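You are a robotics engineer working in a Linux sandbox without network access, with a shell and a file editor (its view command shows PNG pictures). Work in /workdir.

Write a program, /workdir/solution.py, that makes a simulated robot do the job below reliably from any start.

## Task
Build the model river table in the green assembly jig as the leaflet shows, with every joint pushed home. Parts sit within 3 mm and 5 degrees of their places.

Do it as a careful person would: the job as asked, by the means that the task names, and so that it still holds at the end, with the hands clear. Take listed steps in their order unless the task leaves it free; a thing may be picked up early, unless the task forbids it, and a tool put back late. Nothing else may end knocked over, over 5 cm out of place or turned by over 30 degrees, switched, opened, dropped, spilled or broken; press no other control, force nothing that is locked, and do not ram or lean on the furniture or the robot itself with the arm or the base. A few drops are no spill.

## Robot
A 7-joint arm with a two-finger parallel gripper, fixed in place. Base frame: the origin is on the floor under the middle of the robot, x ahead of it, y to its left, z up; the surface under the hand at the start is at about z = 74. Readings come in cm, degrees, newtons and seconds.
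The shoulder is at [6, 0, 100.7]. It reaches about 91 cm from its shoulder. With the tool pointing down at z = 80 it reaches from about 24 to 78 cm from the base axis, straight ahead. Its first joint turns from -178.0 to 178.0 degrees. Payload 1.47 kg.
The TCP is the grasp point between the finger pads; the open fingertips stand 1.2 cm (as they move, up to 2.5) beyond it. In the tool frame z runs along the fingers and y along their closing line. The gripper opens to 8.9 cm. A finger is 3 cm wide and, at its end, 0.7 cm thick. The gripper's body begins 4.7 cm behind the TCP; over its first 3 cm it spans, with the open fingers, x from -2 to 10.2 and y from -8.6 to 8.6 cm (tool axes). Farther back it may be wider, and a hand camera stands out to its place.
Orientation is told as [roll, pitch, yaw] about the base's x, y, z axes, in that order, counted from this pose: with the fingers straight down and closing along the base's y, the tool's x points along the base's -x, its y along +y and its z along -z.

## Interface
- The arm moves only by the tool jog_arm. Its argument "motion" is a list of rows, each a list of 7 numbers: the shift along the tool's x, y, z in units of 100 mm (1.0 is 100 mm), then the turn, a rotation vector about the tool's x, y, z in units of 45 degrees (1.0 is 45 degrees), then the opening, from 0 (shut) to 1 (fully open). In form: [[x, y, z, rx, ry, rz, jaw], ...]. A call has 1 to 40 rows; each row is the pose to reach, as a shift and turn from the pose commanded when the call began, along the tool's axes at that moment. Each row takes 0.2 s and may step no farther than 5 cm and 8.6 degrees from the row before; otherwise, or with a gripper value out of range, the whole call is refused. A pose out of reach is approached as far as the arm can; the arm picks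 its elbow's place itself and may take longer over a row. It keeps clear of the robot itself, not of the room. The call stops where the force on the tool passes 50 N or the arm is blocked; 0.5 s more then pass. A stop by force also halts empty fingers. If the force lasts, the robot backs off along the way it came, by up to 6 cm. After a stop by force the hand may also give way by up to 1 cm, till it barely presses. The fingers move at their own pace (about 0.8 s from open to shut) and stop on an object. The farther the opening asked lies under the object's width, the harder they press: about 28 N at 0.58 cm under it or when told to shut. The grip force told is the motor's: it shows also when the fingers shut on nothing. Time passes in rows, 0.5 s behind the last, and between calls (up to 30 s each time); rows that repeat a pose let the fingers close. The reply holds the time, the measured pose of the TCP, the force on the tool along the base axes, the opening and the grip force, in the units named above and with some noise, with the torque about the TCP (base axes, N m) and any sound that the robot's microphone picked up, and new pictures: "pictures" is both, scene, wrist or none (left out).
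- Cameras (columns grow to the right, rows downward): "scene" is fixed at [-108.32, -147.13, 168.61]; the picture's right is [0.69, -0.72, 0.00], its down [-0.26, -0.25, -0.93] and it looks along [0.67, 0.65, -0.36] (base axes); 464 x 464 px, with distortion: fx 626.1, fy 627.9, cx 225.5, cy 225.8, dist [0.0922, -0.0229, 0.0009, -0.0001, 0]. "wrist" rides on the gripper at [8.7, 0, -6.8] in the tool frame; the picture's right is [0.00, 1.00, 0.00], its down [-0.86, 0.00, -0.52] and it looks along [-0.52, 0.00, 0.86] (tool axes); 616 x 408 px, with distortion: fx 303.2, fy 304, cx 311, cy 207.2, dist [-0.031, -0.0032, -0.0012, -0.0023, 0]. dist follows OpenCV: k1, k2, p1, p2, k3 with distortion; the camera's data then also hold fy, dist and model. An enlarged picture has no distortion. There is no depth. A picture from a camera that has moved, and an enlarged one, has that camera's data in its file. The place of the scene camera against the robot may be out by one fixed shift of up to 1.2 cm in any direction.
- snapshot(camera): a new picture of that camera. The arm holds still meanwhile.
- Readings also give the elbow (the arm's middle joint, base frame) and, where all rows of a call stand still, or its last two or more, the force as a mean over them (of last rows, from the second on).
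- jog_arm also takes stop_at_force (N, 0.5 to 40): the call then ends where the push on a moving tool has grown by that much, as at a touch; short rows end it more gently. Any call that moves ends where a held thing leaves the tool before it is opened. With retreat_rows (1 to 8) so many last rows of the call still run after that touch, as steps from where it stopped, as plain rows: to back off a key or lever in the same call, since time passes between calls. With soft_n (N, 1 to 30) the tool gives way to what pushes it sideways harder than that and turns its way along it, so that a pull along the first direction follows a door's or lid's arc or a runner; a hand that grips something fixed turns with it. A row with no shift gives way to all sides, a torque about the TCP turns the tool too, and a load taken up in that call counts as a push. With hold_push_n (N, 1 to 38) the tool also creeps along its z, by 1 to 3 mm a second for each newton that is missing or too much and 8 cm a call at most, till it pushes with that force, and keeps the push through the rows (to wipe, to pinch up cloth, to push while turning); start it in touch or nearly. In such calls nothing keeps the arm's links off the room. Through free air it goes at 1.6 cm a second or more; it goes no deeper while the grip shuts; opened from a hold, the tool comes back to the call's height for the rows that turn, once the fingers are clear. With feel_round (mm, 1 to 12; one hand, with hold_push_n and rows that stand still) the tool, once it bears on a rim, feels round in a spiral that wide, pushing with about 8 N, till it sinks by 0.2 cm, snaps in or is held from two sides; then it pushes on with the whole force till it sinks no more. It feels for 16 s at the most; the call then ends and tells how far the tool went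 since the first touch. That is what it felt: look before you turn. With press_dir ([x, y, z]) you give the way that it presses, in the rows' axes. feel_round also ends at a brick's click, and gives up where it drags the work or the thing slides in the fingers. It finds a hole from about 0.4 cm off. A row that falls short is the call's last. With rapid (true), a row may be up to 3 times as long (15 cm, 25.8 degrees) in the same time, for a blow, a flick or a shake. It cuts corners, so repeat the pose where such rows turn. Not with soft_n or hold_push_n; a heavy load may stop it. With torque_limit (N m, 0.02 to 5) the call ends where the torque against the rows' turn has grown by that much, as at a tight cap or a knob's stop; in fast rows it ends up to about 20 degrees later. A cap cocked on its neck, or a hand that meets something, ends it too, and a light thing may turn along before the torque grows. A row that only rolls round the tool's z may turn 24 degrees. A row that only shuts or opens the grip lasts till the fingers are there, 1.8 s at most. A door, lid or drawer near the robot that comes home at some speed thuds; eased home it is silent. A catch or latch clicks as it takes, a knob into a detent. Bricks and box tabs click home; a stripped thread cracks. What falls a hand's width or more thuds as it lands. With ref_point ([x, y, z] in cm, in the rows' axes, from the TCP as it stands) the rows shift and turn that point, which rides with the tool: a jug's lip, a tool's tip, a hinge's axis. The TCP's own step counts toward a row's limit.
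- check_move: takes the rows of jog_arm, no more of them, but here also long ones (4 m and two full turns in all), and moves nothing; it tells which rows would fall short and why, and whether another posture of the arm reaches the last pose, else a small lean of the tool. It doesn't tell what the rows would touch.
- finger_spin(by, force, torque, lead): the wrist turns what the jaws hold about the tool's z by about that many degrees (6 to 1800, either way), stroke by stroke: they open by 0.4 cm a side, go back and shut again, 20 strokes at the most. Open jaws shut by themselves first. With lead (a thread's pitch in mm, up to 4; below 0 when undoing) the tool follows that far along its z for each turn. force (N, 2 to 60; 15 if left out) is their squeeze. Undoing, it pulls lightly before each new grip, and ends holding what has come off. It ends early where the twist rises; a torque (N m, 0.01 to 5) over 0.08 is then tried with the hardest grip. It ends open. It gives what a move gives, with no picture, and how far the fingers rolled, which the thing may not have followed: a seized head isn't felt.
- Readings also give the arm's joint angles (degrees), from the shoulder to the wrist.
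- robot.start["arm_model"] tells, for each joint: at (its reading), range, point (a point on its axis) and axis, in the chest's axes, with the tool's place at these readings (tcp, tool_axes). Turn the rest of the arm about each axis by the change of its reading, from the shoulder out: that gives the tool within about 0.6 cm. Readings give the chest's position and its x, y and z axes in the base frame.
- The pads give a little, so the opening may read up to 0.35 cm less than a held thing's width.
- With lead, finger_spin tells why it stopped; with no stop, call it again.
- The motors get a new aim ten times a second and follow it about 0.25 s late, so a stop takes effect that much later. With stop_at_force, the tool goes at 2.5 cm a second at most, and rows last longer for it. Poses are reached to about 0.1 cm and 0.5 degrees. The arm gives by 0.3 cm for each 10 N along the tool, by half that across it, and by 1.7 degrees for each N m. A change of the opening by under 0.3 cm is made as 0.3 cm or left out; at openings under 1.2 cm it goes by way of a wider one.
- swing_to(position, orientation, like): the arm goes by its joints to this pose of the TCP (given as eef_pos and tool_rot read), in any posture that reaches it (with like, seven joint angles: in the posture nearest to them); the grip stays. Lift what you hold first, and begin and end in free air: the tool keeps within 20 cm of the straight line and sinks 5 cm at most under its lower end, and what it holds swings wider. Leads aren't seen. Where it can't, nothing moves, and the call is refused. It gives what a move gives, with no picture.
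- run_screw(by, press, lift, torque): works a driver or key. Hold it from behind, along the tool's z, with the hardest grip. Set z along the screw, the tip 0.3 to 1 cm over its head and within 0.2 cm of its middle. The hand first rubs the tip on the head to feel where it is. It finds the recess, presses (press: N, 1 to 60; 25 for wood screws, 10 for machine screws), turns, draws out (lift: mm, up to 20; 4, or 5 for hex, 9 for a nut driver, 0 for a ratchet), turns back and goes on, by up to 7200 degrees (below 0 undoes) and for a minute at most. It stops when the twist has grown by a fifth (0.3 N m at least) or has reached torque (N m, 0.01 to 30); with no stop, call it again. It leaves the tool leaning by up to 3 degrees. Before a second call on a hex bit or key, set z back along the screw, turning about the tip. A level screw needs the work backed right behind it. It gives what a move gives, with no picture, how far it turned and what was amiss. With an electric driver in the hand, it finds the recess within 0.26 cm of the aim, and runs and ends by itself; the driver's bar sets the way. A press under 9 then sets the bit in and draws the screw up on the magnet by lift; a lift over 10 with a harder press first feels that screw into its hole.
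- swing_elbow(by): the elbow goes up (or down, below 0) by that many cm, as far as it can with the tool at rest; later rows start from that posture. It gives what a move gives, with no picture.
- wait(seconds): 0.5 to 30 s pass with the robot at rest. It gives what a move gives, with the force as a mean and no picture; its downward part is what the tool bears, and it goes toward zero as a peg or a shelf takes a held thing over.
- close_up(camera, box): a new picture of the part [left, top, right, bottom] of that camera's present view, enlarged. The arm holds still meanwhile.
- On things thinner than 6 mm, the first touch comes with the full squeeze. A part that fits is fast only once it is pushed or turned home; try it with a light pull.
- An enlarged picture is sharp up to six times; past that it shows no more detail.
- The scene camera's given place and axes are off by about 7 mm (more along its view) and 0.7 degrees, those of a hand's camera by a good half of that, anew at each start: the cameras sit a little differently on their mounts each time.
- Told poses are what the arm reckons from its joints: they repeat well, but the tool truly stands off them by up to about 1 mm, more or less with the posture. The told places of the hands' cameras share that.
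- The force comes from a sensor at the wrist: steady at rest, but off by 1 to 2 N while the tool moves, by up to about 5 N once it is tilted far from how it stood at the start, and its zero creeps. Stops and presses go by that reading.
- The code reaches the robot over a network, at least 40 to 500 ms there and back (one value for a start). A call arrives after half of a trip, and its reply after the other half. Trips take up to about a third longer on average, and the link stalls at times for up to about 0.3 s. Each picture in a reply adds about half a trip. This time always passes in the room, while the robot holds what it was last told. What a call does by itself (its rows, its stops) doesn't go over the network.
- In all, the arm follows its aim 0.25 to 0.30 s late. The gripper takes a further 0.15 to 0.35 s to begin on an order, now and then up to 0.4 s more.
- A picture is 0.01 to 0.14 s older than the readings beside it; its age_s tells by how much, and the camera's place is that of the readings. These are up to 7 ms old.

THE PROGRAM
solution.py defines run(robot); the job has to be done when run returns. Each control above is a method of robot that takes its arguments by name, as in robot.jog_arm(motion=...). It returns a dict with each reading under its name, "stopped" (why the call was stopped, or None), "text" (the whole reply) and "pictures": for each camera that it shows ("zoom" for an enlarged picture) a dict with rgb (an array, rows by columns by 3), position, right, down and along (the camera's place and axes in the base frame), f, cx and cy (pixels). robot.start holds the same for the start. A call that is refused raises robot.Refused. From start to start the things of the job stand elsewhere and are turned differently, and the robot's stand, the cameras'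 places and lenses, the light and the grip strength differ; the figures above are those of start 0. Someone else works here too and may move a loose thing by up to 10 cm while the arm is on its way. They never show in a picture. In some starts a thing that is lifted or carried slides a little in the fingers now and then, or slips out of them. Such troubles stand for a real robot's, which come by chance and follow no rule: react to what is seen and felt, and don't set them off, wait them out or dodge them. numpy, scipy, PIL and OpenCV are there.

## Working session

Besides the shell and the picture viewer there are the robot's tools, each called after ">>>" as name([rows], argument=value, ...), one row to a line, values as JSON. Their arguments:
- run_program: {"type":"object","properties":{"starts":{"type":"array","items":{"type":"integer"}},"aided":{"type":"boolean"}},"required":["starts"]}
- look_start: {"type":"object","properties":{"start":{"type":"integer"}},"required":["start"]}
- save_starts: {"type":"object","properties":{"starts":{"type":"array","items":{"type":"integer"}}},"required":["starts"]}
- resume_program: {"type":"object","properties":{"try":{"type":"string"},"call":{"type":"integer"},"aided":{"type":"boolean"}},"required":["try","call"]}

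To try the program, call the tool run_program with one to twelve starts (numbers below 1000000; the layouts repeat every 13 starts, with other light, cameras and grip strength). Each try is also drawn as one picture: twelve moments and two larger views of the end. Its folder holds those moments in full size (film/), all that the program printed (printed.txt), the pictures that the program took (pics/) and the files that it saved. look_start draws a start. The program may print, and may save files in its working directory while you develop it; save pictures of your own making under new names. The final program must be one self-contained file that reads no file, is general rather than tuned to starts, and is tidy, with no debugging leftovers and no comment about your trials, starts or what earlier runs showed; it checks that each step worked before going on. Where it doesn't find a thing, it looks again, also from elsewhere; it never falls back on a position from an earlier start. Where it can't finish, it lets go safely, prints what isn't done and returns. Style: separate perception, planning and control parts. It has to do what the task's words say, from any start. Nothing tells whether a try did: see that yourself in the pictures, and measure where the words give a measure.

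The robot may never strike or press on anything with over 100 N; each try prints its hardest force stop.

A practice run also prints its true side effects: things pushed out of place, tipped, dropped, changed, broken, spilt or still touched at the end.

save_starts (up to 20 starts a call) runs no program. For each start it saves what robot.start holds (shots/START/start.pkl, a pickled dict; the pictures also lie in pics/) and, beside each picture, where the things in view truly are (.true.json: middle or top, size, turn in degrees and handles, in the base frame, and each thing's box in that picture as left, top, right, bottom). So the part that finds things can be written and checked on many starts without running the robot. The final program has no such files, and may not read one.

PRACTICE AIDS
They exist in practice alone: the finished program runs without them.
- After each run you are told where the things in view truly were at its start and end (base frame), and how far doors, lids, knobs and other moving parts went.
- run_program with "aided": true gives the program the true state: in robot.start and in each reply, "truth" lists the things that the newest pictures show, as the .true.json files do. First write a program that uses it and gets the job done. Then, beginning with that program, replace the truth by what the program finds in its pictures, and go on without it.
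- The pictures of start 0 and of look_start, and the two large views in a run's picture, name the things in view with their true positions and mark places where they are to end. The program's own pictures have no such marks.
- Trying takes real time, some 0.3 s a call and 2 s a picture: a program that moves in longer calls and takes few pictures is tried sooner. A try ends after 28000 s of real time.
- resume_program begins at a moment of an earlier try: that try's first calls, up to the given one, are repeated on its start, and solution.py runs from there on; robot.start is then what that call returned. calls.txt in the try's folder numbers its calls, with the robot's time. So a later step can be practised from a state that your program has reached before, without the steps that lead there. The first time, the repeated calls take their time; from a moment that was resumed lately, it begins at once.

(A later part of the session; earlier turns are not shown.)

```bash
cd /workdir && sed -n 1,290p src/45_plan.py
```

```text
@dataclass(frozen=True, eq=False)
class Step:
    """One part's place in the jig's frame: x to the right, y away from the robot."""
    kind: Kind
    seat: np.ndarray
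    support: Kind               # what it is joined to
    joints: list                # where, in its own frame
    pads: list                  # points of its top on which it can be pressed home
    entry: float                # the height over its seat at which it meets its support
    overtravel: float = 0.2     # how far it is sent past its seat, to push it home
    push: float = 8.0           # with this force at the most
    spread: float = 0.0         # how far outward it is drawn once it is down, to leave the wedges something to pull in


def leaflet_steps():
    def pair(kind, seat, *rest, **more):
        return [Step(kind, turn(z=half) @ seat, *rest, **more) for half in (0, 180)]

    def across(height):
        return shift(TRESTLE, 0, height) @ turn(z=90)

    def ends(x, z=0.0, y=0.0):
        return [(-x, y, z), (x, y, z)]
    return (pair(FOOT, across(0.0), JIG, ends(6), ends(3.2, 2.6), 0.6)
            + [Step(RAIL, shift(z=0.5), FOOT, ends(TRESTLE, 0.7), ends(TRESTLE, 2.05), 2.1)]
            + pair(LEG, across(1.25), FOOT, ends(2.1, 1.35), ends(2.1, 11.38), 1.35, spread=0.22)
            + [Step(STRETCHER, shift(-0.01, 0, 5.55), LEG, ends(TRESTLE), ends(5.5, 2.2), 7.05, spread=0.07)]
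            + pair(WEDGE, shift(10.6, 0, 4.75) @ turn(y=3.4), STRETCHER, ends(0.5), [(0, 0, 5.2)], 3.0, overtravel=-0.2, push=4.0)
            + pair(BEARER, across(11.1), LEG, ends(2.1), ends(2.1, 1.6), 1.5, spread=0.06)
            + pair(WALNUT, shift(0, DOWEL, 12.7), BEARER, ends(TRESTLE), ends(TRESTLE, 1.6, -2.4), 1.6, overtravel=0.05, push=4.0)
            + [Step(RIVER, shift(z=12.7), WALNUT, ends(10, y=2.5) + ends(10, y=-2.5), ends(TRESTLE, 1.6), 1.6, overtravel=0.0)])


class World:
    """What is known of the things on the bench."""
    lean = 0.0                  # of the trestle about the jig's x; one walnut half alone tips it in its feet

    def __init__(self):
        self.steps = leaflet_steps()
        self.things = []
        self.jig = None
        self.room = Boxes.spanning([[(-200, -200, 0), (200, 200, BENCH)]])
        self.clutter = Boxes.spanning([])
        self.area = None        # the outline within which the bench is known to be

    def parts(self):
        return [thing for thing in self.things if any(step.kind is thing.kind for step in self.steps)]

    def loose(self, kind):
        return [thing for thing in self.things if thing.kind is kind and thing.seat is None]

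    def fitted(self, *kinds):
        """The fitted parts, or those of these kinds, in the leaflet's order."""
        return [thing for step in self.steps for thing in self.things if thing.step is step and thing.kind in (kinds or [thing.kind])]

    def open_steps(self):
        return [step for step in self.steps if all(thing.step is not step for thing in self.things)]

    def others(self, *left_out):
        return [thing for thing in self.things if thing not in left_out and not thing.lost]

    def obstacles(self, *left_out):
        return Boxes.joined([self.room] + [thing.boxes.grown(0.5 * (thing.kind is LEAFLET)) for thing in self.others(*left_out)])

    def without(self, things):
        world = copy.copy(self)
        world.things = [thing for thing in self.things if thing not in things]
        return world

    def last_step(self, kind):
        return [step for step in self.open_steps() if step.kind is kind][-1]

    def before_fitting(self, thing):
        """The world as it will be if this part is the last of its kind to be fitted."""
        world, steps = self.without([]), self.open_steps()
        for step in steps[:steps.index(self.last_step(thing.kind))]:
            part, seat = next(other for other in world.loose(step.kind) if other is not thing), self.seats(step)[0]
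            world.things[world.things.index(part)] = Thing(step.kind, seat, step, seat)
        return world

    def put(self, thing, pose):
        """A lost thing has been found; what stood in the slotted block has gone along with it."""
        if thing.kind is HOLDER:
            pose = min(pose, pose @ turn(z=180), key=lambda end: difference(thing.pose, end)[1])
            for part in self.loose(LEG) + self.loose(WEDGE):
                if part.boxes.gap_to(thing.boxes) < -0.5:
                    part.pose, part.lost = pose @ invert(thing.pose) @ part.pose, False
        thing.pose, thing.lost = pose, False

    def loosen(self, thing):
        """A fitted part has left its seat: it is loose again, and so are the parts that went on after it."""
        fitted = self.fitted()
        for other in fitted[fitted.index(thing):]:
            if other is thing or other.kind is not thing.kind:
                other.step = other.seat = None

    def find_seated(self):
        """A loose part that already sits in the seat of a step that is due, with that step and seat."""
        steps = self.open_steps()
        for step in (step for step in steps if step.kind is steps[0].kind):
            for thing, seat in itertools.product(self.loose(step.kind), self.seats(step)):
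                if is_home(Thing(thing.kind, thing.pose, step, seat)):
                    return thing, step, seat
        return None

    def set_bounds(self):
        """The bench is there between the things; behind the last of them may be a wall."""
        corners = np.concatenate([thing.boxes.corners() for thing in self.others()])
        self.area = ConvexHull(corners[:, :2]).equations
        back = carry(invert(self.jig.pose), corners)[:, 1].max() + 2
        self.room = Boxes.joined([self.room, Boxes.spanning([[(-200, back, -1), (200, back + 50, 150)]]).at(self.jig.pose)])

    def on_bench(self, points, margin=0.0):
        return (points[..., :2] @ self.area[:, :2].T + self.area[:, 2] < margin).all(-1)

    def frame(self, step):
        """The jig's frame, tipped with the trestle if the step's part goes along with that."""
        pivot = shift(0, -np.sign(self.lean), 1)
        return self.jig.pose @ pivot @ turn(x=0 if step.kind in (FOOT, RAIL) else self.lean) @ invert(pivot)

    def set_lean(self, lean):
        frames = [(thing, self.frame(thing.step)) for thing in self.fitted()]
        self.lean = lean
        for thing, before in frames:
            change = self.frame(thing.step) @ invert(before)
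            thing.pose, thing.seat = change @ thing.pose, change @ thing.seat

    def seats(self, step):
        """The poses in which the step's part sits right."""
        return [self.frame(step) @ step.seat @ turn(z=half) for half in (0, 180)[:1 + step.kind.symmetric]]

    def displaced(self, kind, points):
        """Where these points of the drawing are, on the nearest fitted things of that kind."""
        fitted = [thing for thing in self.things if thing.kind is kind and thing.seat is not None]
        nearest = [min(fitted, key=lambda thing: np.linalg.norm(thing.middle - point)) for point in points]
        return np.array([carry(thing.pose @ invert(thing.seat), point) for thing, point in zip(nearest, points)])

    def outward(self, step):
        """The direction from the jig's middle to the end at which the step's part goes."""
        return self.jig.pose[:3, 0] * np.sign(step.seat[0, 3])

    def target(self, step, seat, height=0.0):
        """The pose this high over the seat, shifted and turned on the level to suit where the supports are."""
        lift = shift(*self.frame(step)[:3, 2] * height)
        drawn = carry(lift @ self.frame(step) @ step.seat, step.joints)
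        actual = self.displaced(step.support, drawn)
        if step.kind is WEDGE:
            actual += np.outer((self.displaced(LEG, drawn) - actual) @ self.outward(step), self.outward(step))
        a, b = (points[:, :2] - points[:, :2].mean(0) for points in (drawn, actual))
        angle = heading([(a * b).sum(), (a[:, 0] * b[:, 1] - a[:, 1] * b[:, 0]).sum()])
        return shift(*actual.mean(0)[:2]) @ turn(z=angle) @ shift(*-drawn.mean(0)[:2]) @ lift @ seat

    def way_in(self, step, seat, lowest):
        """The part's poses from over its joint down to the height `lowest`."""
        return [self.target(step, seat, height) for height in (step.entry + 1.0, step.entry + 0.35, lowest)]


def misfit(thing):
    """How far a fitted part is from its seat: at its middle, in height at its worst joint, and in angle."""
    joints = carry(thing.pose, thing.step.joints) - carry(thing.seat, thing.step.joints)
    return (np.linalg.norm(thing.middle - carry(thing.seat, thing.kind.shape.centre)), joints[:, 2].max(),
            difference(thing.seat, thing.pose)[1])


def is_home(thing):
    distance, height, angle = misfit(thing)
    return distance < 0.35 + 0.15 * (thing.kind is WEDGE) and height < 0.25 and angle < 5


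def shows_home(fit, thing):
    return fit.sound and is_home(Thing(thing.kind, fit.pose, thing.step, thing.seat))


def stands_proud(thing):
    """Whether a fitted part is in its joint, but not all the way down."""
    _, height, angle = misfit(thing)
    return 0.15 < height < thing.step.entry - 0.2 and angle < 12


def is_missing(fit):
    """Whether the pictures had a good view of a part's place and did not show it there."""
    return fit.seen > 8 and fit.support < 0.35


class Grip(NamedTuple):
    cost: float
    tool: np.ndarray                    # the tool's pose in the part's frame
    width: float
    settling: np.ndarray = np.eye(4)    # how the part moves, in its own frame, as the fingers shut

    @property
    def shut(self):
        """The tool's pose in the part's frame once the part has settled."""
        return invert(self.settling) @ self.tool


def pinch(x, y, tip, width, yaw, lean=0.0):
    """The tool's pose with the fingers about (x, y), their lowest corner at the height `tip`."""
    raised = tip + 1.55 * abs(np.sin(np.radians(lean)))
    return shift(x, y, raised) @ turn(z=yaw) @ turn(y=lean) @ FINGERS_DOWN @ shift(z=-fingertip(width))


def walnut_span(x):
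    """The middle and the width of a walnut half between the fingers at x."""
    width = 2.2 + DOWEL - 0.05 - RIVER_BANK(x + np.linspace(-1.5, 1.5, 7)).min()
    return 2.2 - width / 2, width


def grips(kind):
    """The ways to hold a part for fitting it, the best first. At yaw 0 the camera is towards -x."""
    found = []

    def add(places, tips, width, yaws, leans=(0,), y=0.0, cost=0):
        for (i, x), (j, tip), yaw, lean in itertools.product(enumerate(places), enumerate(tips), yaws, leans):
            along = x * np.sign(np.cos(np.radians(yaw))) if kind.symmetric else x
            found.append(Grip(cost + i + j + abs(lean) / 5, pinch(along, y, tip, width, yaw, lean), width))
    if kind is FOOT:
        add((0, -2, 2), (0.7, 1.1), 2.6, (0, 180))
    elif kind is RAIL:
        add((-3.5, -2, 0, 2, 3.5), (0.5, 1.05), 1.6, (0, 180))
    elif kind is LEG:
        add((0,), (9.98,), 5.6, (90, 270), (0, -8, 8, -14, 14))
    elif kind is STRETCHER:
        add((-2.5, 0, 2.5), (0.6, 1.05), 2.4, (0, 180))
    elif kind is WEDGE:
        add((-1.05, 1.05), (3.6,), 0.7, (0, 180), (0, -8, 8, -15, 15))
    elif kind is BEARER:
        add((0, -2, 2), (0.25, 0.6, 1.03), 2.6, (0, 180))
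    elif kind is WALNUT:
        for x, cost in ((2.8, 0), (-6.0, 2)):
            middle, width = walnut_span(x)
            add((x,), (0.25, 0.6, 1.03), width, (180, 0), y=middle, cost=cost)
    elif kind is RIVER:
        add((0,), (0.7, 1.03), 4.26, (11, 191))
    return sorted(found, key=lambda grip: grip.cost)


def release_height(step, tool, width):
    """How far over its seat a part has to be let go, because the fingers can't follow it."""
    return 1.75 - (tool[2, 3] - fingertip(width)) if step.kind is RIVER else 0.0


class Handle(NamedTuple):
    """A box between two opposite faces of a part; the frame's y runs across them."""
    frame: np.ndarray
    size: tuple


def handles(kind):
    def bar(places, width, height, y=0.0):
        frames = [shift(x, y, height / 2) for x in places]
        return [handle for frame in frames for handle in (Handle(frame, (1.6, width, height)), Handle(frame @ turn(x=90), (1.6, height, width)))]
    if kind is FOOT:
        return bar((-2.2, 2.2), 2.6, 2.6) + [Handle(shift(x, 0, height / 2), (1.6, 2.6, height)) for x, height in ((0, 2.6), (-4.4, 2.2), (4.4, 2.2))]
    if kind is RAIL:
        return bar((0, -3.5, 3.5, -6.5, 6.5), 1.6, 2.05)
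    if kind is STRETCHER:
        return bar((0, -3.5, 3.5, -7, 7), 2.4, 2.2)
    if kind is BEARER:
        return bar((0, -2.5, 2.5), 2.6, 1.6) + [Handle(shift(x, 0, 0.8), (1.6, 2.6, 1.6)) for x in (-5, 5)]
    if kind is WALNUT:
        return [handle for x in (2.8, -6, 6) for handle in bar((x,), walnut_span(x)[1], 1.6, walnut_span(x)[0])]
    if kind is RIVER:
        return [Handle(turn(z=11) @ frame, size) for frame, size in bar((0,), 4.26, 1.6)]
    if kind is LEG:
        return ([Handle(shift(z=z) @ turn(z=90), (1.2, 5.6, 1.55)) for z in (10.6, 3.6, 2.0)]
                + [Handle(shift(x, 0, 8.8), (2.4, 1.2, 2.0)) for x in (-3.1, 3.1)] + [Handle(shift(z=2.8), (5.6, 1.2, 3.0))])
    return ([Handle(shift(z=z) @ turn(z=90), (0.7, 1 + 0.135 * z, 1.6)) for z in (3.9, 2.6, 0.9)]
            + [Handle(shift(z=3.9), (1.52, 0.7, 2.6)), Handle(shift(z=2.6) @ turn(x=90), (1.0, 5.2, 0.7))])


# The attitudes in which a part stands on the bench, each with the number of times that it has to be
# taken and tipped over by a quarter turn to get it upright. A long part goes by way of standing on end.
LONG_RESTS = [(0, turn()), (1, turn(y=90)), (1, turn(y=-90)), (2, turn(x=90)), (2, turn(x=-90)), (2, turn(x=180))]
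TALL_RESTS = {kind: [(0, turn()), (1, turn(x=90)), (1, turn(x=-90)), (1, turn(y=90 - taper)), (1, turn(y=taper - 90))]
              for kind, taper in ((LEG, 11.8), (WEDGE, 3.85))}


def rests(kind, tool):
    """The rests in which a part can be set down, with the tool at this pose in its frame; the best first."""
    return [(tips, attitude) for tips, attitude in TALL_RESTS.get(kind, LONG_RESTS) if attitude[2] @ tool[:, 2] < -0.6]


def clasps_from_above(kind, pose, askew):
    """Grips on the handles of a part in this pose, with the hand leaning and, if allowed, turned and rolled askew."""
    back, centre = invert(pose), carry(pose, kind.shape.centre)
    skews, rolls = ((0, -12, 12, -24, 24, -36, 36), (0, -8, 8, -16, 16)) if askew else ((0,), (0,))
    for handle in handles(kind):
        frame, width = pose @ handle.frame, handle.size[1]
        middle, across = frame[:3, 3], frame[:3, 1]
```

```bash
cd /workdir && sed -n 291,563p src/45_plan.py
```

```text
        if abs(across[2]) > 0.6:
            continue
        top = middle[2] + np.abs(frame[2, :3]) @ (handle.size[0], 0, handle.size[2]) / 2
        lever = np.linalg.norm(np.cross(middle - centre, across))
        for half, skew, roll in itertools.product((0, 180), skews, rolls):
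            square = turn(z=heading(across) - 90) @ turn(x=np.degrees(np.arcsin(across[2]))) @ turn(z=half)
            closing = turn(z=skew) @ square @ turn(x=roll)
            settling = back @ shift(*middle) @ closing @ invert(square) @ shift(*-middle) @ pose
            for lean in (0, -12, 12, -22, 22, -32, 32, -42, 42, -48, 48, -52, 52):
                attitude = closing @ turn(y=lean)
                reached = rests(kind, back @ square @ turn(y=lean) @ FINGERS_DOWN)
                corners = carry(attitude, [[(x, y * width / 2, 0) for x in (-1.55, 1.55)] for y in (-1, 1)])
                contact = carry(attitude, (np.clip(lean / 20, -1, 1), 0, 0))
                tool = shift(*(middle - contact)[:2], top - corners[..., 2].min(1).max()) @ attitude @ FINGERS_DOWN @ shift(z=-fingertip(width))
                for rank, depth in enumerate((1.9, 1.3, 0.98, 0.75, 0.48) if reached else ()):
                    cost = 30 * reached[0][0] + abs(lean) / 15 + abs(skew) / 10 + abs(roll) / 5 + lever / 3 + rank
                    yield Grip(cost, back @ shift(z=-depth) @ tool, width, settling)


def clasps(thing, askew=True):
    """Ways to take a part only to move it: first those that get it nearest to upright, and of them the least askew."""
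    found = list(clasps_from_above(thing.kind, thing.pose, askew))
    if thing.pose[2, 2] < 0.5 and thing.kind not in TALL_RESTS:
        found += [grip for grip in clasps_from_above(thing.kind, np.eye(4), False) if thing.pose[2] @ grip.tool[:, 2] < -0.6]
    return sorted(found, key=lambda grip: grip.cost)


def lowest_point(boxes):
    return (boxes.centres[:, 2] - (np.abs(boxes.axes[:, 2]) * boxes.halves).sum(1)).min()


def view_pose(point, distance, yaw, pitch):
    """The tool's pose from which the camera has the point a little above the picture's middle."""
    attitude = turn(z=yaw) @ turn(y=pitch) @ FINGERS_DOWN
    seen = carry(attitude @ CAMERA_MOUNT, distance * unit(np.array([0, -0.08, 1])))
    return shift(*(point - seen)) @ attitude


def backed(tool, distance):
    return tool @ shift(z=-distance)


class Planner:
    """Checks poses and ways for reach and for room."""
    LOW_THINGS = Boxes.spanning([[(-200, -200, 0), (200, 200, BENCH + 2.5)]])

    def __init__(self, kinematics, world):
        self.kinematics, self.world = kinematics, world

    def room(self, tool, gap, obstacles, load=None, joints=None):
        """The least gap between the obstacles and the arm with its load; below 0 if out of reach."""
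        joints = self.kinematics.posture(tool) if joints is None else joints
        if joints is None:
            return -10.0
        carried = Boxes.joined([hand_boxes(gap)] + ([load] if load else []))
        return Boxes.joined([carried.at(tool), self.kinematics.forearm(joints)]).gap_to(obstacles)

    def opening(self, tool, width, obstacles, slacks, margin=0.08):
        """The widest opening with which the hand can come down to the pose, or leave it; or None."""
        if self.room(tool, width, obstacles) < margin:
            return None
        for slack in slacks:
            gap = min(FULL_GAP, width + 2 * slack)
            if all(self.room(backed(tool, back), gap, obstacles) > margin for back in (0, 2, 4)):
                return gap
        return None

    def raised(self, tool, height, inward=0.0):
        """The pose at that height, drawn towards the shoulder as far as asked or as the reach needs."""
        radius, azimuth = self.kinematics.polar(tool)
        for pull in np.r_[inward + np.array([0, 1, 2, 4, 7, 11, 16]), -2, -4]:
            pose = turn(z=azimuth) @ shift(x=-min(pull, max(radius - 28, 0))) @ turn(z=-azimuth) @ tool
            pose[2, 3] = max(height, tool[2, 3])
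            joints = self.kinematics.posture(pose)
            if joints is not None:
                return pose, joints
        return None

    def is_clear(self, start, end, gap, obstacles, load):
        """Whether the straight way keeps clear of the obstacles, or at least comes no nearer than its start."""
        margin = min(0.5, self.room(start, gap, obstacles, load) - 0.1)
        return all(self.room(pose, gap, obstacles, load) >= margin for pose in between(start, end, 1.0))

    def overhead(self, pose):
        """An easy pose high over the bench, in the same direction from the shoulder."""
        azimuth = self.kinematics.polar(pose)[1]
        return shift(*self.kinematics.shoulder[:2]) @ turn(z=azimuth) @ shift(42, 0, BENCH + 42) @ turn(z=180) @ FINGERS_DOWN

    def way_down(self, goal, gap, obstacles, load=None, step=3.0):
        """A route to the goal from overhead, at the last along the fingers if need be; or None."""
        for pose in (backed(goal, distance) for distance in (0, 5, 10)):
            if self.is_clear(goal, pose, gap, obstacles, load) and (arch := self.arch(self.overhead(goal), pose, gap, obstacles, load, step)):
                return [self.overhead(goal)] + arch[0], arch[1] + between(pose, goal, 1.0)
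        return None

    def route(self, start, goal, gap, obstacles, load=None, step=3.0):
        """Poses from the start to over the goal, and poses down to the goal; or None."""
        if direct := self.arch(start, goal, gap, obstacles, load, step):
            return direct
        forth = self.way_down(goal, gap, obstacles, load, step)
        back = forth and self.way_down(start, gap, obstacles, load, step)
        over = back and self.arch(back[0][0], forth[0][0], gap, obstacles, load, step)
        return over and ((back[0] + back[1])[::-1] + over[0] + over[1] + forth[0], forth[1])

    def arch(self, start, goal, gap, obstacles, load, step):
        """A route straight up, across as low as there is room for, and straight down."""
        lowest, underneath = min(start[2, 3], goal[2, 3]), Boxes.joined([obstacles, self.LOW_THINGS])
        for rise, inward in itertools.product((0, 2, 4, 7, 10, 14, 19, 25, 32, 40), (0, 8, 18)):
            first, second = (self.raised(pose, lowest + rise, inward) for pose in (start, goal))
            if first is None or second is None:
                continue
            across = self.sweep(first[1], second[1], step)
            if (all(self.room(pose, gap, underneath, load, joints) >= 1.5 for pose, joints in across[::-1])
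                    and self.is_clear(start, first[0], gap, obstacles, load) and self.is_clear(goal, second[0], gap, obstacles, load)):
                return (between(start, first[0], step) + [pose for pose, _ in across[1:-1]] + [second[0]],
                        between(second[0], goal, step))
        return None

    def sweep(self, first, second, step):
        """Poses and joints on the even way between two postures, no step longer than asked."""
        count = int(np.abs(second - first).max() / 7) + 2
        while True:
            postures = np.linspace(first, second, count)
            poses = [self.kinematics.forward(joints)[0] for joints in postures]
            longest = np.max([np.divide(difference(a, b), (step, 7.5)) for a, b in zip(poses, poses[1:])])
            if longest <= 1:
                return list(zip(poses, postures))
            count = int(count * longest) + 1

    def viewpoint(self, point, distance, pitch, facing):
        """A view pose with room, looking as nearly as can be along the heading `facing`; or None."""
        obstacles = self.world.obstacles()
        for farther, offset in itertools.product((1, 1.3), (0, 20, -20, 45, -45, 70, -70)):
            pose = view_pose(point, distance * farther, facing + offset, pitch)
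            if self.room(pose, FULL_GAP, obstacles) > 1.5:
                return pose
        return None

    def best_views(self, thing, count):
        """View poses from different sides, from which most of a part's edges can be seen."""
        shape, obstacles, views = thing.kind.shape, self.world.obstacles(), []
        points, occluders = carry(thing.pose, shape.points[::3]), [(shape, thing.pose)] + occluding(self.world.others(), thing)
        for facing, pitch in itertools.product(range(0, 360, 20), (5, -12, -27, -42)):
            poses = (view_pose(thing.middle, distance + 0.4 * shape.size.max(), facing, pitch) for distance in (15, 21))
            pose = next((pose for pose in poses if self.room(pose, FULL_GAP, obstacles) > 1.5), None)
            if pose is not None:
                views.append((in_sight((pose @ CAMERA_MOUNT)[:3, 3], points, occluders).sum(), facing, pose))
        chosen = {}
        for _, facing, pose in sorted(views, key=lambda view: -view[0]):
            if len(chosen) < count and all(abs(wrap(facing - other)) > 55 for other in chosen):
                chosen[facing] = pose
        return list(chosen.values())

    def worth_searching(self, points):
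        """Where a lost thing may be and can be reached: not far from the others, and high up only near the jig."""
        high = (points[..., 2] > BENCH + 12) & (np.linalg.norm(points[..., :2] - self.world.jig.middle[:2], axis=-1) > 20)
        return self.world.on_bench(points, 8) & (np.linalg.norm(points[..., :2] - self.kinematics.shoulder[:2], axis=-1) < 74) & ~high

    def can_fetch(self, thing, grip, opening, obstacles):
        """Whether the hand can come down to this grip, and then lift the part and carry it off."""
        tool, load = thing.pose @ grip.tool, thing.kind.shape.boxes.at(invert(grip.shut))
        lifted = shift(z=2.0) @ tool
        return (self.is_clear(tool, lifted, grip.width, obstacles, load) and self.way_down(lifted, grip.width, obstacles, load)
                and self.way_down(backed(tool, 4), opening, Boxes.joined([obstacles, thing.boxes])))

    def choose_grip(self, thing, step):
        """A grip, its opening, and the seat, that leave room both where the part lies and where it goes."""
        obstacles = self.world.obstacles(thing)
        for grip in grips(thing.kind):
            tool = thing.pose @ grip.tool
            opening = tool[2, 2] < -0.6 and self.opening(tool, grip.width, obstacles, (0.8, 0.5, 0.25))
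            seats = [seat for seat in self.world.seats(step) if opening and self.can_fit(step, seat, grip.tool, grip.width, obstacles)]
            if seats and self.can_fetch(thing, grip, opening, obstacles):
                return grip, opening, min(seats, key=lambda seat: abs(self.kinematics.posture(seat @ grip.tool)[6]))
        return None

    def can_fit(self, step, seat, tool, width, obstacles, margin=0.08):
        """Whether a part can be taken to its seat and let go, with the tool at this pose in the part's frame."""
        last = shift(z=release_height(step, tool, width)) @ seat @ tool
        return (self.opening(last, width, obstacles, (0.3,), margin) is not None
                and self.room(shift(z=step.entry + 2) @ seat @ tool, width, obstacles) > margin)

    def choose_clasp(self, thing, choices=None):
        """A grip and its opening by which a part can be lifted and taken away."""
        shape, obstacles = thing.kind.shape, self.world.obstacles(thing)
        neighbours = Boxes.joined(other.boxes for other in self.world.others(thing))
        least, dead_ends = min(0.3, thing.boxes.gap_to(neighbours) - 0.01), []
        for grip in clasps(thing) if choices is None else choices:
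            tool, hand, load = thing.pose @ grip.tool, hand_boxes(grip.width), shape.boxes.at(invert(grip.shut))
            rest = on_bench(thing.kind, rests(thing.kind, grip.shut)[0][1], thing.middle)
            if (min(lowest_point(hand.at(tool)), lowest_point(hand.at(rest @ grip.shut))) < BENCH + 0.2
                    or hand.at(tool).gap_to(obstacles) < 0.2 or hand_boxes(grip.width + 0.6).gap_to(load) < 0.03
                    or load.at(tool).gap_to(neighbours) < least or self.room(tool, grip.width, obstacles) < 0.2):
                continue
            free = [gap for gap in np.arange(grip.width, FULL_GAP, 0.2) if hand_boxes(gap).at(tool).gap_to(thing.boxes) > 0.05]
            opening = free and self.opening(tool, free[0], obstacles, (0.6, 0.3))
            if opening and all(difference(tool, other)[1] > 9 for other in dead_ends):
                if self.can_fetch(thing, grip, opening, obstacles):
                    return grip, opening
                dead_ends.append(tool)
        return None

    def can_take(self, thing):
        return bool(self.choose_grip(thing, self.world.last_step(thing.kind)) or self.choose_clasp(thing))

    def within(self, world):
        return Planner(self.kinematics, world)

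    def hemmed_in(self):
        """A part beside the jig that can be moved now, but could not be taken for its step once the table has grown."""
        world = self.world
        for thing in world.parts():
            if thing.seat is None and thing.moves < 2 and thing.boxes.gap_to(world.jig.boxes, 10) < 10:
                later = self.within(world.before_fitting(thing))
                if not later.choose_grip(thing, world.last_step(thing.kind)) and self.choose_clasp(thing):
                    return thing
        return None

    def in_the_way(self, thing):
        """A loose part that can be moved and that, alone or with others nearer, keeps the hand from this one."""
        near = sorted((other for other in self.world.parts() if other.seat is None and other is not thing),
                      key=lambda other: other.boxes.gap_to(thing.boxes, 30))[:5]
        for count in range(1, len(near) + 1):
            if self.within(self.world.without(near[:count])).can_take(thing):
                return next((other for other in near[:count][::-1] if self.choose_clasp(other)), None)
        return None

    def free_spots(self, thing, attitude, away_from):
        """Poses on the bench with room all round for a part in this attitude; the nearest first."""
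        world, shoulder = self.world, self.kinematics.shoulder[:2]
        around = Boxes.joined([world.clutter] + [other.boxes for other in world.others(thing)] + [other.boxes.grown(20) for other in away_from])
        grid = np.array(list(itertools.product(np.arange(-65, 66, 2.5), repeat=2))) + shoulder
        radii = np.linalg.norm(grid - shoulder, axis=1)
        grid = grid[world.on_bench(grid) & (radii > 30) & (radii < 64)]
        grid = grid[np.argsort(np.linalg.norm(grid - thing.middle[:2], axis=1))]
        change = thing.pose @ invert(attitude)
        nearest = heading([change[0, 0] + change[1, 1], change[1, 0] - change[0, 1]])
        tall = np.ptp(carry(attitude, thing.kind.shape.vertices)[:, 2]) > 4
        for margin, point in itertools.product((10, 6, 3, 1.5)[0 if tall else 2:], grid):
            if Boxes.spanning([[(*point, BENCH), (*point, BENCH + 1)]]).gap_to(around, margin) >= margin:
                for angle in (0, 30, -30, 60, -60, 90, -90, 135, -135, 180):
                    pose = on_bench(thing.kind, turn(z=nearest + angle) @ attitude, point)
                    boxes = thing.kind.shape.boxes.at(pose)
                    if world.on_bench(boxes.corners()).all() and boxes.gap_to(around, margin) >= margin:
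                        yield pose

    def choose_spot(self, thing, hold, width, away_from=()):
        """A free place for the held part, where it can be taken for its step, or else be tipped further towards upright."""
        kind, world, held = thing.kind, self.world, Grip(0, invert(hold), width)
        obstacles = world.obstacles(thing)
        now, later = self.within(world.without([thing])), self.within(world.before_fitting(thing).without([thing]))
        for tips, attitude in rests(kind, held.tool):
            lying = Thing(kind, on_bench(kind, attitude, thing.middle))
            if lowest_point(hand_boxes(width).at(lying.pose @ held.tool)) < BENCH + 0.1:
                continue
            onward = [grip for grip in clasps(lying, askew=False) if rests(kind, grip.shut)[0][0] < tips]
            for placed in (Thing(kind, pose) for pose in self.free_spots(thing, attitude, away_from)):
                opening = self.opening(placed.pose @ held.tool, width, obstacles, (0.9,))
                if (opening and (now.choose_clasp(placed, onward) if tips else later.choose_grip(placed, world.last_step(kind)))
                        and self.can_fetch(placed, held, opening, obstacles)):
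                    return placed.pose
        return None

    def choose_press(self, thing, point):
        """The pose in which the shut fingers touch a fitted part at this point of its top; or None."""
        obstacles, base = self.world.obstacles(thing), heading(thing.pose[:3, 0])
        for offset, lean, yaw in itertools.product((0, -0.6, 0.6, -1.2, 1.2, -1.7, 1.7), (0, -6, 6), (0, 180, 90, 270)):
            tool = shift(*point) @ turn(z=base + yaw) @ pinch(offset, 0, 0, 0, 0, lean)
            if all(self.room(shift(z=height) @ tool, 0, obstacles) > 0.03 for height in (0.1, 1.5, 3, 5)):
                return tool
        return None
```

```bash
cd /workdir && cat src/60_arm.py src/65_eye.py src/70_hand.py
```

```text
# ======================================================================================
# Control
# ======================================================================================

class Arm:
    """Sends moves to the robot and keeps track of the commanded pose, `aim`."""

    def __init__(self, robot):
        self.robot = robot
        self.kinematics = Kinematics(robot.start)
        self.reading = robot.start
        self.aim = self.pose
        self.opening = min(FULL_GAP, self.gap)

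    @property
    def pose(self):
        rotation = Rotation.from_euler("xyz", self.reading["tool_rot"], degrees=True).as_matrix()
        return make_pose(self.reading["eef_pos"], rotation) @ FINGERS_DOWN

    @property
    def gap(self):
        return self.reading["finger_gap"]

    def send(self, poses, **options):
        """One call, with a row for each pose. Tells whether it ran to its end."""
        back = invert(self.aim)
        rows = [np.r_[twist_of(back @ pose) / [10, 10, 10, 45, 45, 45], self.opening / FULL_GAP].tolist() for pose in poses]
        self.reading = self.robot.jog_arm(motion=rows, **{"pictures": "none", **options})
        distance, angle = difference(self.pose, poses[-1])
        ended = not self.reading["stopped"] and distance < 1.5 and angle < 4
        self.aim = poses[-1] if ended else self.nearest_on([self.aim] + poses)
        ended or log("stopped:", self.reading["stopped"], distance, angle, self.reading["contact_force"], self.gap)
        return ended

    def nearest_on(self, poses):
        """A stopped call leaves the aim on the rows' line, as far along as the tool got."""
        line, reached = [pose for a, b in zip(poses, poses[1:]) for pose in [a] + between(a, b, 0.05, 0.5)], self.pose
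        nearest = min(line, key=lambda pose: np.dot(difference(pose, reached), (1, 0.1)))
        return nearest if np.dot(difference(nearest, reached), (1, 0.1)) < 0.5 else reached

    def follow(self, poses, **options):
        """Goes through the poses, in as many calls as that takes."""
        batch = []
        for pose in poses:
            if len(batch) == 40 or (batch and difference(self.aim, pose)[1] > 150):
                if not self.send(batch, **options):
                    return False
                batch = []
            batch.append(pose)
        return self.send(batch, **options)

    def rest(self, rows=2, **options):
        return self.send([self.aim] * rows, **options)

    def set_opening(self, gap):
        if gap != self.opening:
            self.opening = gap
            self.rest(1)
            self.rest(2)

    def swing(self, goal):
        """Goes by the joints, into the posture with the elbow above the line to the hand; tells whether the arm could."""
        joints = self.kinematics.posture(goal)
        if joints is None:
            return False
        angles = Rotation.from_matrix((goal @ FINGERS_DOWN)[:3, :3]).as_euler("xyz", degrees=True)
        try:
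            self.reading = self.robot.swing_to(position=goal[:3, 3].tolist(), orientation=angles.tolist(), like=joints.tolist())
        except self.robot.Refused:
            return False
        self.aim = self.pose if self.reading["stopped"] else goal
        return not self.reading["stopped"]

    def raise_elbow(self, allowed):
        """Rows let the elbow stray aside; beyond the allowed angle it is brought back. Tells whether nothing stopped that."""
        joints = self.kinematics.posture(self.aim)
        if joints is not None and np.abs(wrap(joints - self.reading["joint angles"])).max() > allowed:
            np.abs(wrap(joints - self.reading["joint angles"])).max() > 40 and log("swing by", joints - self.reading["joint angles"])
            self.swing(self.aim)
        return not self.reading["stopped"]


class Eye:
    """Takes pictures with the hand camera and measures things in them."""

    def __init__(self, arm):
        self.arm = arm
        self.mount_error = np.eye(4)
        self.tint = bench_tint(self.shot(arm.robot.start["pictures"]["wrist"]))

    def shot(self, picture, enlarged=False):
        return Shot(picture, self.mount_error, self.arm.gap, enlarged)

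    def look(self):
        self.arm.rest(3, pictures="wrist")
        return self.shot(self.arm.reading["pictures"]["wrist"])

    def enlarge(self, wide, pixel, factor):
        size = np.array(wide.rgb.shape[1::-1], float)
        corner = np.clip(pixel - size / factor / 2, 0, size - size / factor)
        reply = self.arm.robot.close_up(camera="wrist", box=np.r_[corner, corner + size / factor].tolist())
        return self.shot(reply["pictures"]["zoom"], enlarged=True)

    def details(self, wide, points, most):
        """Enlarged pictures that between them show most of the points."""
        pixels, depth = wide.project(points)
        factor = np.clip(np.median(depth) / wide.focal[0] / 0.018, 2, 6)
        half = np.array(wide.rgb.shape[1::-1]) / factor / 2 * 0.92
        shots, left = [], pixels
        while len(shots) < most and len(left) > 0.08 * len(pixels):
            middles = np.concatenate([left[::5] + half * offset for offset in ((0, 0), (0, 0.8), (0, -0.8), (0.8, 0), (-0.8, 0))])
            inside = (np.abs(left - middles[:, None]) < half).all(2)
            chosen = inside[inside.sum(1).argmax()]
            shots.append(self.enlarge(wide, (left[chosen].min(0) + left[chosen].max(0)) / 2, factor))
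            left = left[~chosen]
        return shots

    def photograph(self, things, others, most=3, wide=None):
        """The present view, and enlarged pictures of what it shows of the things."""
        wide = wide or self.look()
        points = np.concatenate([carry(thing.pose, thing.kind.shape.points[visible_edges(thing.kind.shape, thing.pose, wide, occluding(others, thing))])
                                 for thing in things])
        return [wide] + (self.details(wide, points, most) if len(points) >= 8 else [])


class Hand:
    """Moves the hand, and the part in it, among the things on the bench."""
    STRETCH = 13                # rows of a long way after which the elbow and the hold are checked
    NUDGES = ((0, 0), (0, 0), (0.1, 0), (-0.1, 0), (0, 0.1), (0, -0.1), (0.17, 0.12), (-0.17, -0.12), (0.17, -0.12), (-0.17, 0.12))

    def __init__(self, arm, eye, planner):
        self.arm, self.eye, self.planner, self.world = arm, eye, planner, planner.world
        self.held = None        # the part in the fingers,
        self.hold = None        # its pose in the tool's frame,
        self.width = 0.0        # its width between them,
        self.origin = None      # and the pose that it was taken from

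    def move(self, poses, **options):
        """Tells whether the move ran to its end."""
        ended = self.arm.follow(poses, **options)
        self.check_hold(ended)
        return ended

    def line(self, goal, step, **options):
        return self.move(between(self.arm.aim, goal, step), **options)

    def check_hold(self, ended=True):
        if self.held is None:
            return
        if not ended:
            self.arm.rest(3)
        self.held.pose = self.arm.pose @ self.hold
        if self.arm.gap < 0.5 * self.width:
            thing, self.held = self.held, None
            thing.lost = True
            raise Trouble(f"the {thing.kind.name} slipped out of the fingers")

    def travel(self, goal):
        gap, load = (self.width, self.held.kind.shape.boxes.at(self.hold)) if self.held else (self.arm.opening, None)
        route = self.planner.route(self.arm.aim, goal, gap, self.world.obstacles(self.held), load)
        if route is None:
            raise Trouble("there is no clear way")
        across, down = route
        for first in range(0, len(across), self.STRETCH):
            ended = self.move(across[first:first + self.STRETCH]) and self.arm.raise_elbow(15 if across[first + self.STRETCH:] else 2)
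            self.check_hold(ended)
            if not ended:
                raise Trouble("a move was stopped on the way")
        if not self.move(down):
            raise Trouble("a move was stopped on the way down")

    def withdraw(self, distance=4.0):
        """Backs out along the fingers, or else straight up, as far as there is room."""
        start, obstacles = self.arm.aim, self.world.obstacles(self.held)
        ways = [between(start, goal, 1.0) for goal in (backed(start, distance), shift(z=distance) @ start, backed(start, distance / 2))]
        self.move(max(ways, key=lambda way: min(0.08, *(self.planner.room(pose, self.arm.gap, obstacles) for pose in way))))

    def take(self, thing, grip, opening):
        """Takes a part and lifts it a little."""
        arm, goal, name = self.arm, thing.pose @ grip.tool, thing.kind.name
        arm.set_opening(opening)
        self.travel(backed(goal, 4))
        arrived = self.line(goal, 0.5, stop_at_force=8)
        fit = refit(thing, [self.eye.look()], self.world.others(thing), IN_PLACE, 0.4)
        log("at grip", name, grip.cost, opening, arrived, twist_of(invert(goal) @ arm.pose), fit.support, fit.weakest, twist_of(invert(thing.pose) @ fit.pose))
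        if arrived and fit.sound:
            arm.set_opening(0)
            log("shut", arm.gap, grip.width, arm.reading["gripper_force"], arm.reading["contact_force"])
            if -0.45 < arm.gap - grip.width < opening - grip.width - 0.2:
                self.held, self.width, self.origin = thing, arm.gap, thing.pose
                self.hold = invert(arm.pose) @ thing.pose @ grip.settling
                self.line(shift(z=2.0) @ arm.aim, 0.5, stop_at_force=20)
                if self.measure_hold():
                    return
                self.line(goal, 0.3, stop_at_force=4)
                self.held = None
            arm.set_opening(opening)
        self.withdraw()
        thing.lost = True
        raise Trouble(f"the {name} is not where it was")

    def measure_hold(self):
        """Finds how the part sits in the fingers; tells whether the pictures showed it."""
        thing, wide = self.held, self.eye.look()
        self.check_hold()
        thing.pose, others = wide.tool @ self.hold, self.world.others(thing)
        shots = self.eye.photograph([thing], others, wide=wide)
        fit = fit_held(thing, wide.tool, shots, others)
        keep("hold", thing, self.world, shots, fit)
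        log("hold", twist_of(invert(wide.tool) @ fit.pose @ invert(self.hold)), fit.support, fit.weakest)
        if fit.sound:
            thing.pose, self.hold = fit.pose, invert(wide.tool) @ fit.pose
        return fit.sound

    def lower(self, poses, force, step=0.15):
        """Takes the held part through the poses, till it meets something."""
        tools = [self.arm.aim] + [pose @ invert(self.hold) for pose in poses]
        return self.move([tool for a, b in zip(tools, tools[1:]) for tool in between(a, b, step, 0.5)], stop_at_force=force)

    def release(self):
        thing, obstacles = self.held, self.world.obstacles(self.held)
        self.held = None
        self.arm.set_opening(self.planner.opening(self.arm.aim, self.width, obstacles, (0.9, 0.6, 0.45)) or self.width + 0.6)
        self.withdraw()
        return thing

    def confirm_hold(self, step, seat):
        if not (self.measure_hold() and self.planner.can_fit(step, seat, invert(self.hold), self.width, self.world.obstacles(self.held), -0.1)):
            raise Trouble(f"the {step.kind.name} has shifted in the fingers")

    def insert(self, step, seat):
        """Takes the held part to its joint, puts it in and lets it go."""
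        self.travel(self.world.target(step, seat, step.entry + 2.0) @ invert(self.hold))
        if not (self.start_wedge if step.kind is WEDGE else self.sink)(step, seat):
            raise Trouble(f"the {step.kind.name} does not go into its joint")
        self.held.step, self.held.seat = step, seat
        if step.spread:
            self.lower([shift(*self.world.outward(step) * step.spread) @ seat], 4, 0.1)
            self.arm.rest(3)
            log("spread", twist_of(invert(self.world.jig.pose) @ self.arm.pose @ self.hold), self.arm.reading["contact_force"])
            self.held.pose = shift(*self.world.outward(step) * min(step.spread, 0.08)) @ seat
        if self.world.lean and len(self.world.fitted(WALNUT)) == 2:
            self.world.set_lean(0.0)
            self.lower([self.held.seat], 6, 0.1)
        self.release()

    def sink(self, step, seat):
        """Lowers the held part into its joint; where it meets the rim, it tries again a little aside."""
        world = self.world
        for nudge in self.NUDGES:
            self.confirm_hold(step, seat)
            lowest = release_height(step, invert(self.hold), self.width)
            aside = shift(*world.jig.pose[:3, :2] @ nudge)
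            way = [aside @ pose for pose in world.way_in(step, seat, lowest - step.overtravel)]
            self.lower(way[:1], 5, 0.5)
            self.arm.rest(2)
            log("hover", nudge, twist_of(invert(way[0]) @ self.arm.pose @ self.hold))
            self.lower(way[1:], 4)
            height = self.height_over(seat) - lowest
            log("down", height, twist_of(invert(way[-1]) @ self.held.pose), self.arm.reading["contact_force"])
            if height > 0.15 and self.measure_hold():
                height = self.height_over(seat) - lowest
            if 0.15 < height < min(0.9, step.entry - 0.3):
                self.lower([shift(z=-height - step.overtravel) @ self.held.pose], step.push, 0.1)
                height = self.height_over(seat) - lowest
                log("pushed", height, twist_of(invert(way[-1]) @ self.held.pose), self.arm.reading["contact_force"])
            if height < min(0.9, step.entry - 0.3):
                self.held.pose = shift(z=-lowest) @ self.held.pose
                return True
            self.lower([pose for pose in way[::-1] if pose[2, 3] > self.held.pose[2, 3] + 0.2] + [shift(z=0.7) @ way[0]], 15, 0.4)
        return False

    def start_wedge(self, step, seat):
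        """Lowers a wedge till its tip is just past the floor of the leg's notch; it is let go there and pressed afterwards.

        The tip feels its way outward over that floor, so that it passes close to the leg's face. Farther
        out or deeper down, the stiff fingers would force the joint open and the wedge would drop too far.
        """
        world, outward, sideways = self.world, -0.08, [0, 0, 0.05, -0.05, 0, 0.1, -0.1, 0.15, -0.15]
        while sideways and outward < 0.25:
            self.confirm_hold(step, seat)
            aside = world.outward(step) * outward + world.jig.pose[:3, 1] * sideways[0]
            over = shift(*aside) @ shift(z=step.entry + 0.5) @ world.target(step, seat)
            self.lower([over], 5, 0.5)
            self.trim(over)
            start = self.arm.aim
            log("wedge over", outward, sideways[0], twist_of(invert(world.jig.pose) @ self.arm.pose @ self.hold), self.arm.reading["contact_force"])
            ended = self.line(shift(z=0.5 - self.height_over(seat)) @ start, 0.15, stop_at_force=3)
            self.check_hold(ended=False)
            log("wedge down", ended, twist_of(invert(world.jig.pose) @ self.arm.pose @ self.hold), self.arm.reading["contact_force"])
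            if ended and self.height_over(seat) < 0.7:
                return True
            on_stretcher = self.height_over(seat) > 1.5
            outward += 0.035 * (outward < 0 or not on_stretcher)
            sideways = sideways[int(on_stretcher):]
            self.line(shift(z=1.0) @ start, 0.4)
        return False

    def trim(self, pose):
        """Brings the held part's lower end exactly to where this pose has it.

        The arm stops only on a grid of poses; leaning the part a little shifts that grid against its end.
        """
        trials = []
        for direction in (None, 0, 180, 90, 270, 45, 225, 135, 315, 22, 202, 112, 292):
            lean = np.eye(4) if direction is None else turn(*0.5 * turn(z=direction)[:3, 0])
            self.move([pose @ lean @ invert(self.hold)] * 3)
            trials.append((np.linalg.norm(self.held.pose[:2, 3] - pose[:2, 3]), self.arm.pose))
            if trials[-1][0] < 0.025:
                break
        log("trim", np.array([trial[0] for trial in trials]))
        self.move([min(trials, key=lambda trial: trial[0])[1]] * 3)

    def height_over(self, seat):
        return self.held.middle[2] - carry(seat, self.held.kind.shape.centre)[2]

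    def set_down(self, pose):
        self.travel(shift(z=2.0) @ pose @ invert(self.hold))
        self.measure_hold()
        self.lower([shift(z=1.5) @ pose], 5, 0.5)
        self.lower([shift(z=-0.2) @ pose], 4)
        self.held.pose = pose
        self.release()

    def set_down_here(self):
        """Lowers the held part till something bears it, and lets it go."""
        self.lower([shift(z=BENCH - 0.2 - lowest_point(self.held.boxes)) @ self.held.pose], 4, 0.3)
        self.release()

    def park(self):
        self.travel(self.planner.overhead(self.arm.aim))

    def press(self, thing):
        """Presses a fitted part home with the shut fingers, where it stands highest."""
        tops, homes = (carry(pose, thing.step.pads) for pose in (thing.pose, thing.seat))
        for pad in np.argsort(homes[:, 2] - tops[:, 2]):
            height, tool = tops[pad, 2] - homes[pad, 2], self.planner.choose_press(thing, tops[pad])
            if height > 0.12 and tool is not None:
                self.arm.set_opening(0)
                self.travel(shift(z=1.5) @ tool)
                self.line(shift(z=-height - thing.step.overtravel - 0.1) @ tool, 0.1, stop_at_force=thing.step.push)
                log("pressed", height, self.arm.pose[2, 3] - tool[2, 3], self.arm.reading["contact_force"])
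                self.line(shift(z=3) @ tool, 0.5)
```

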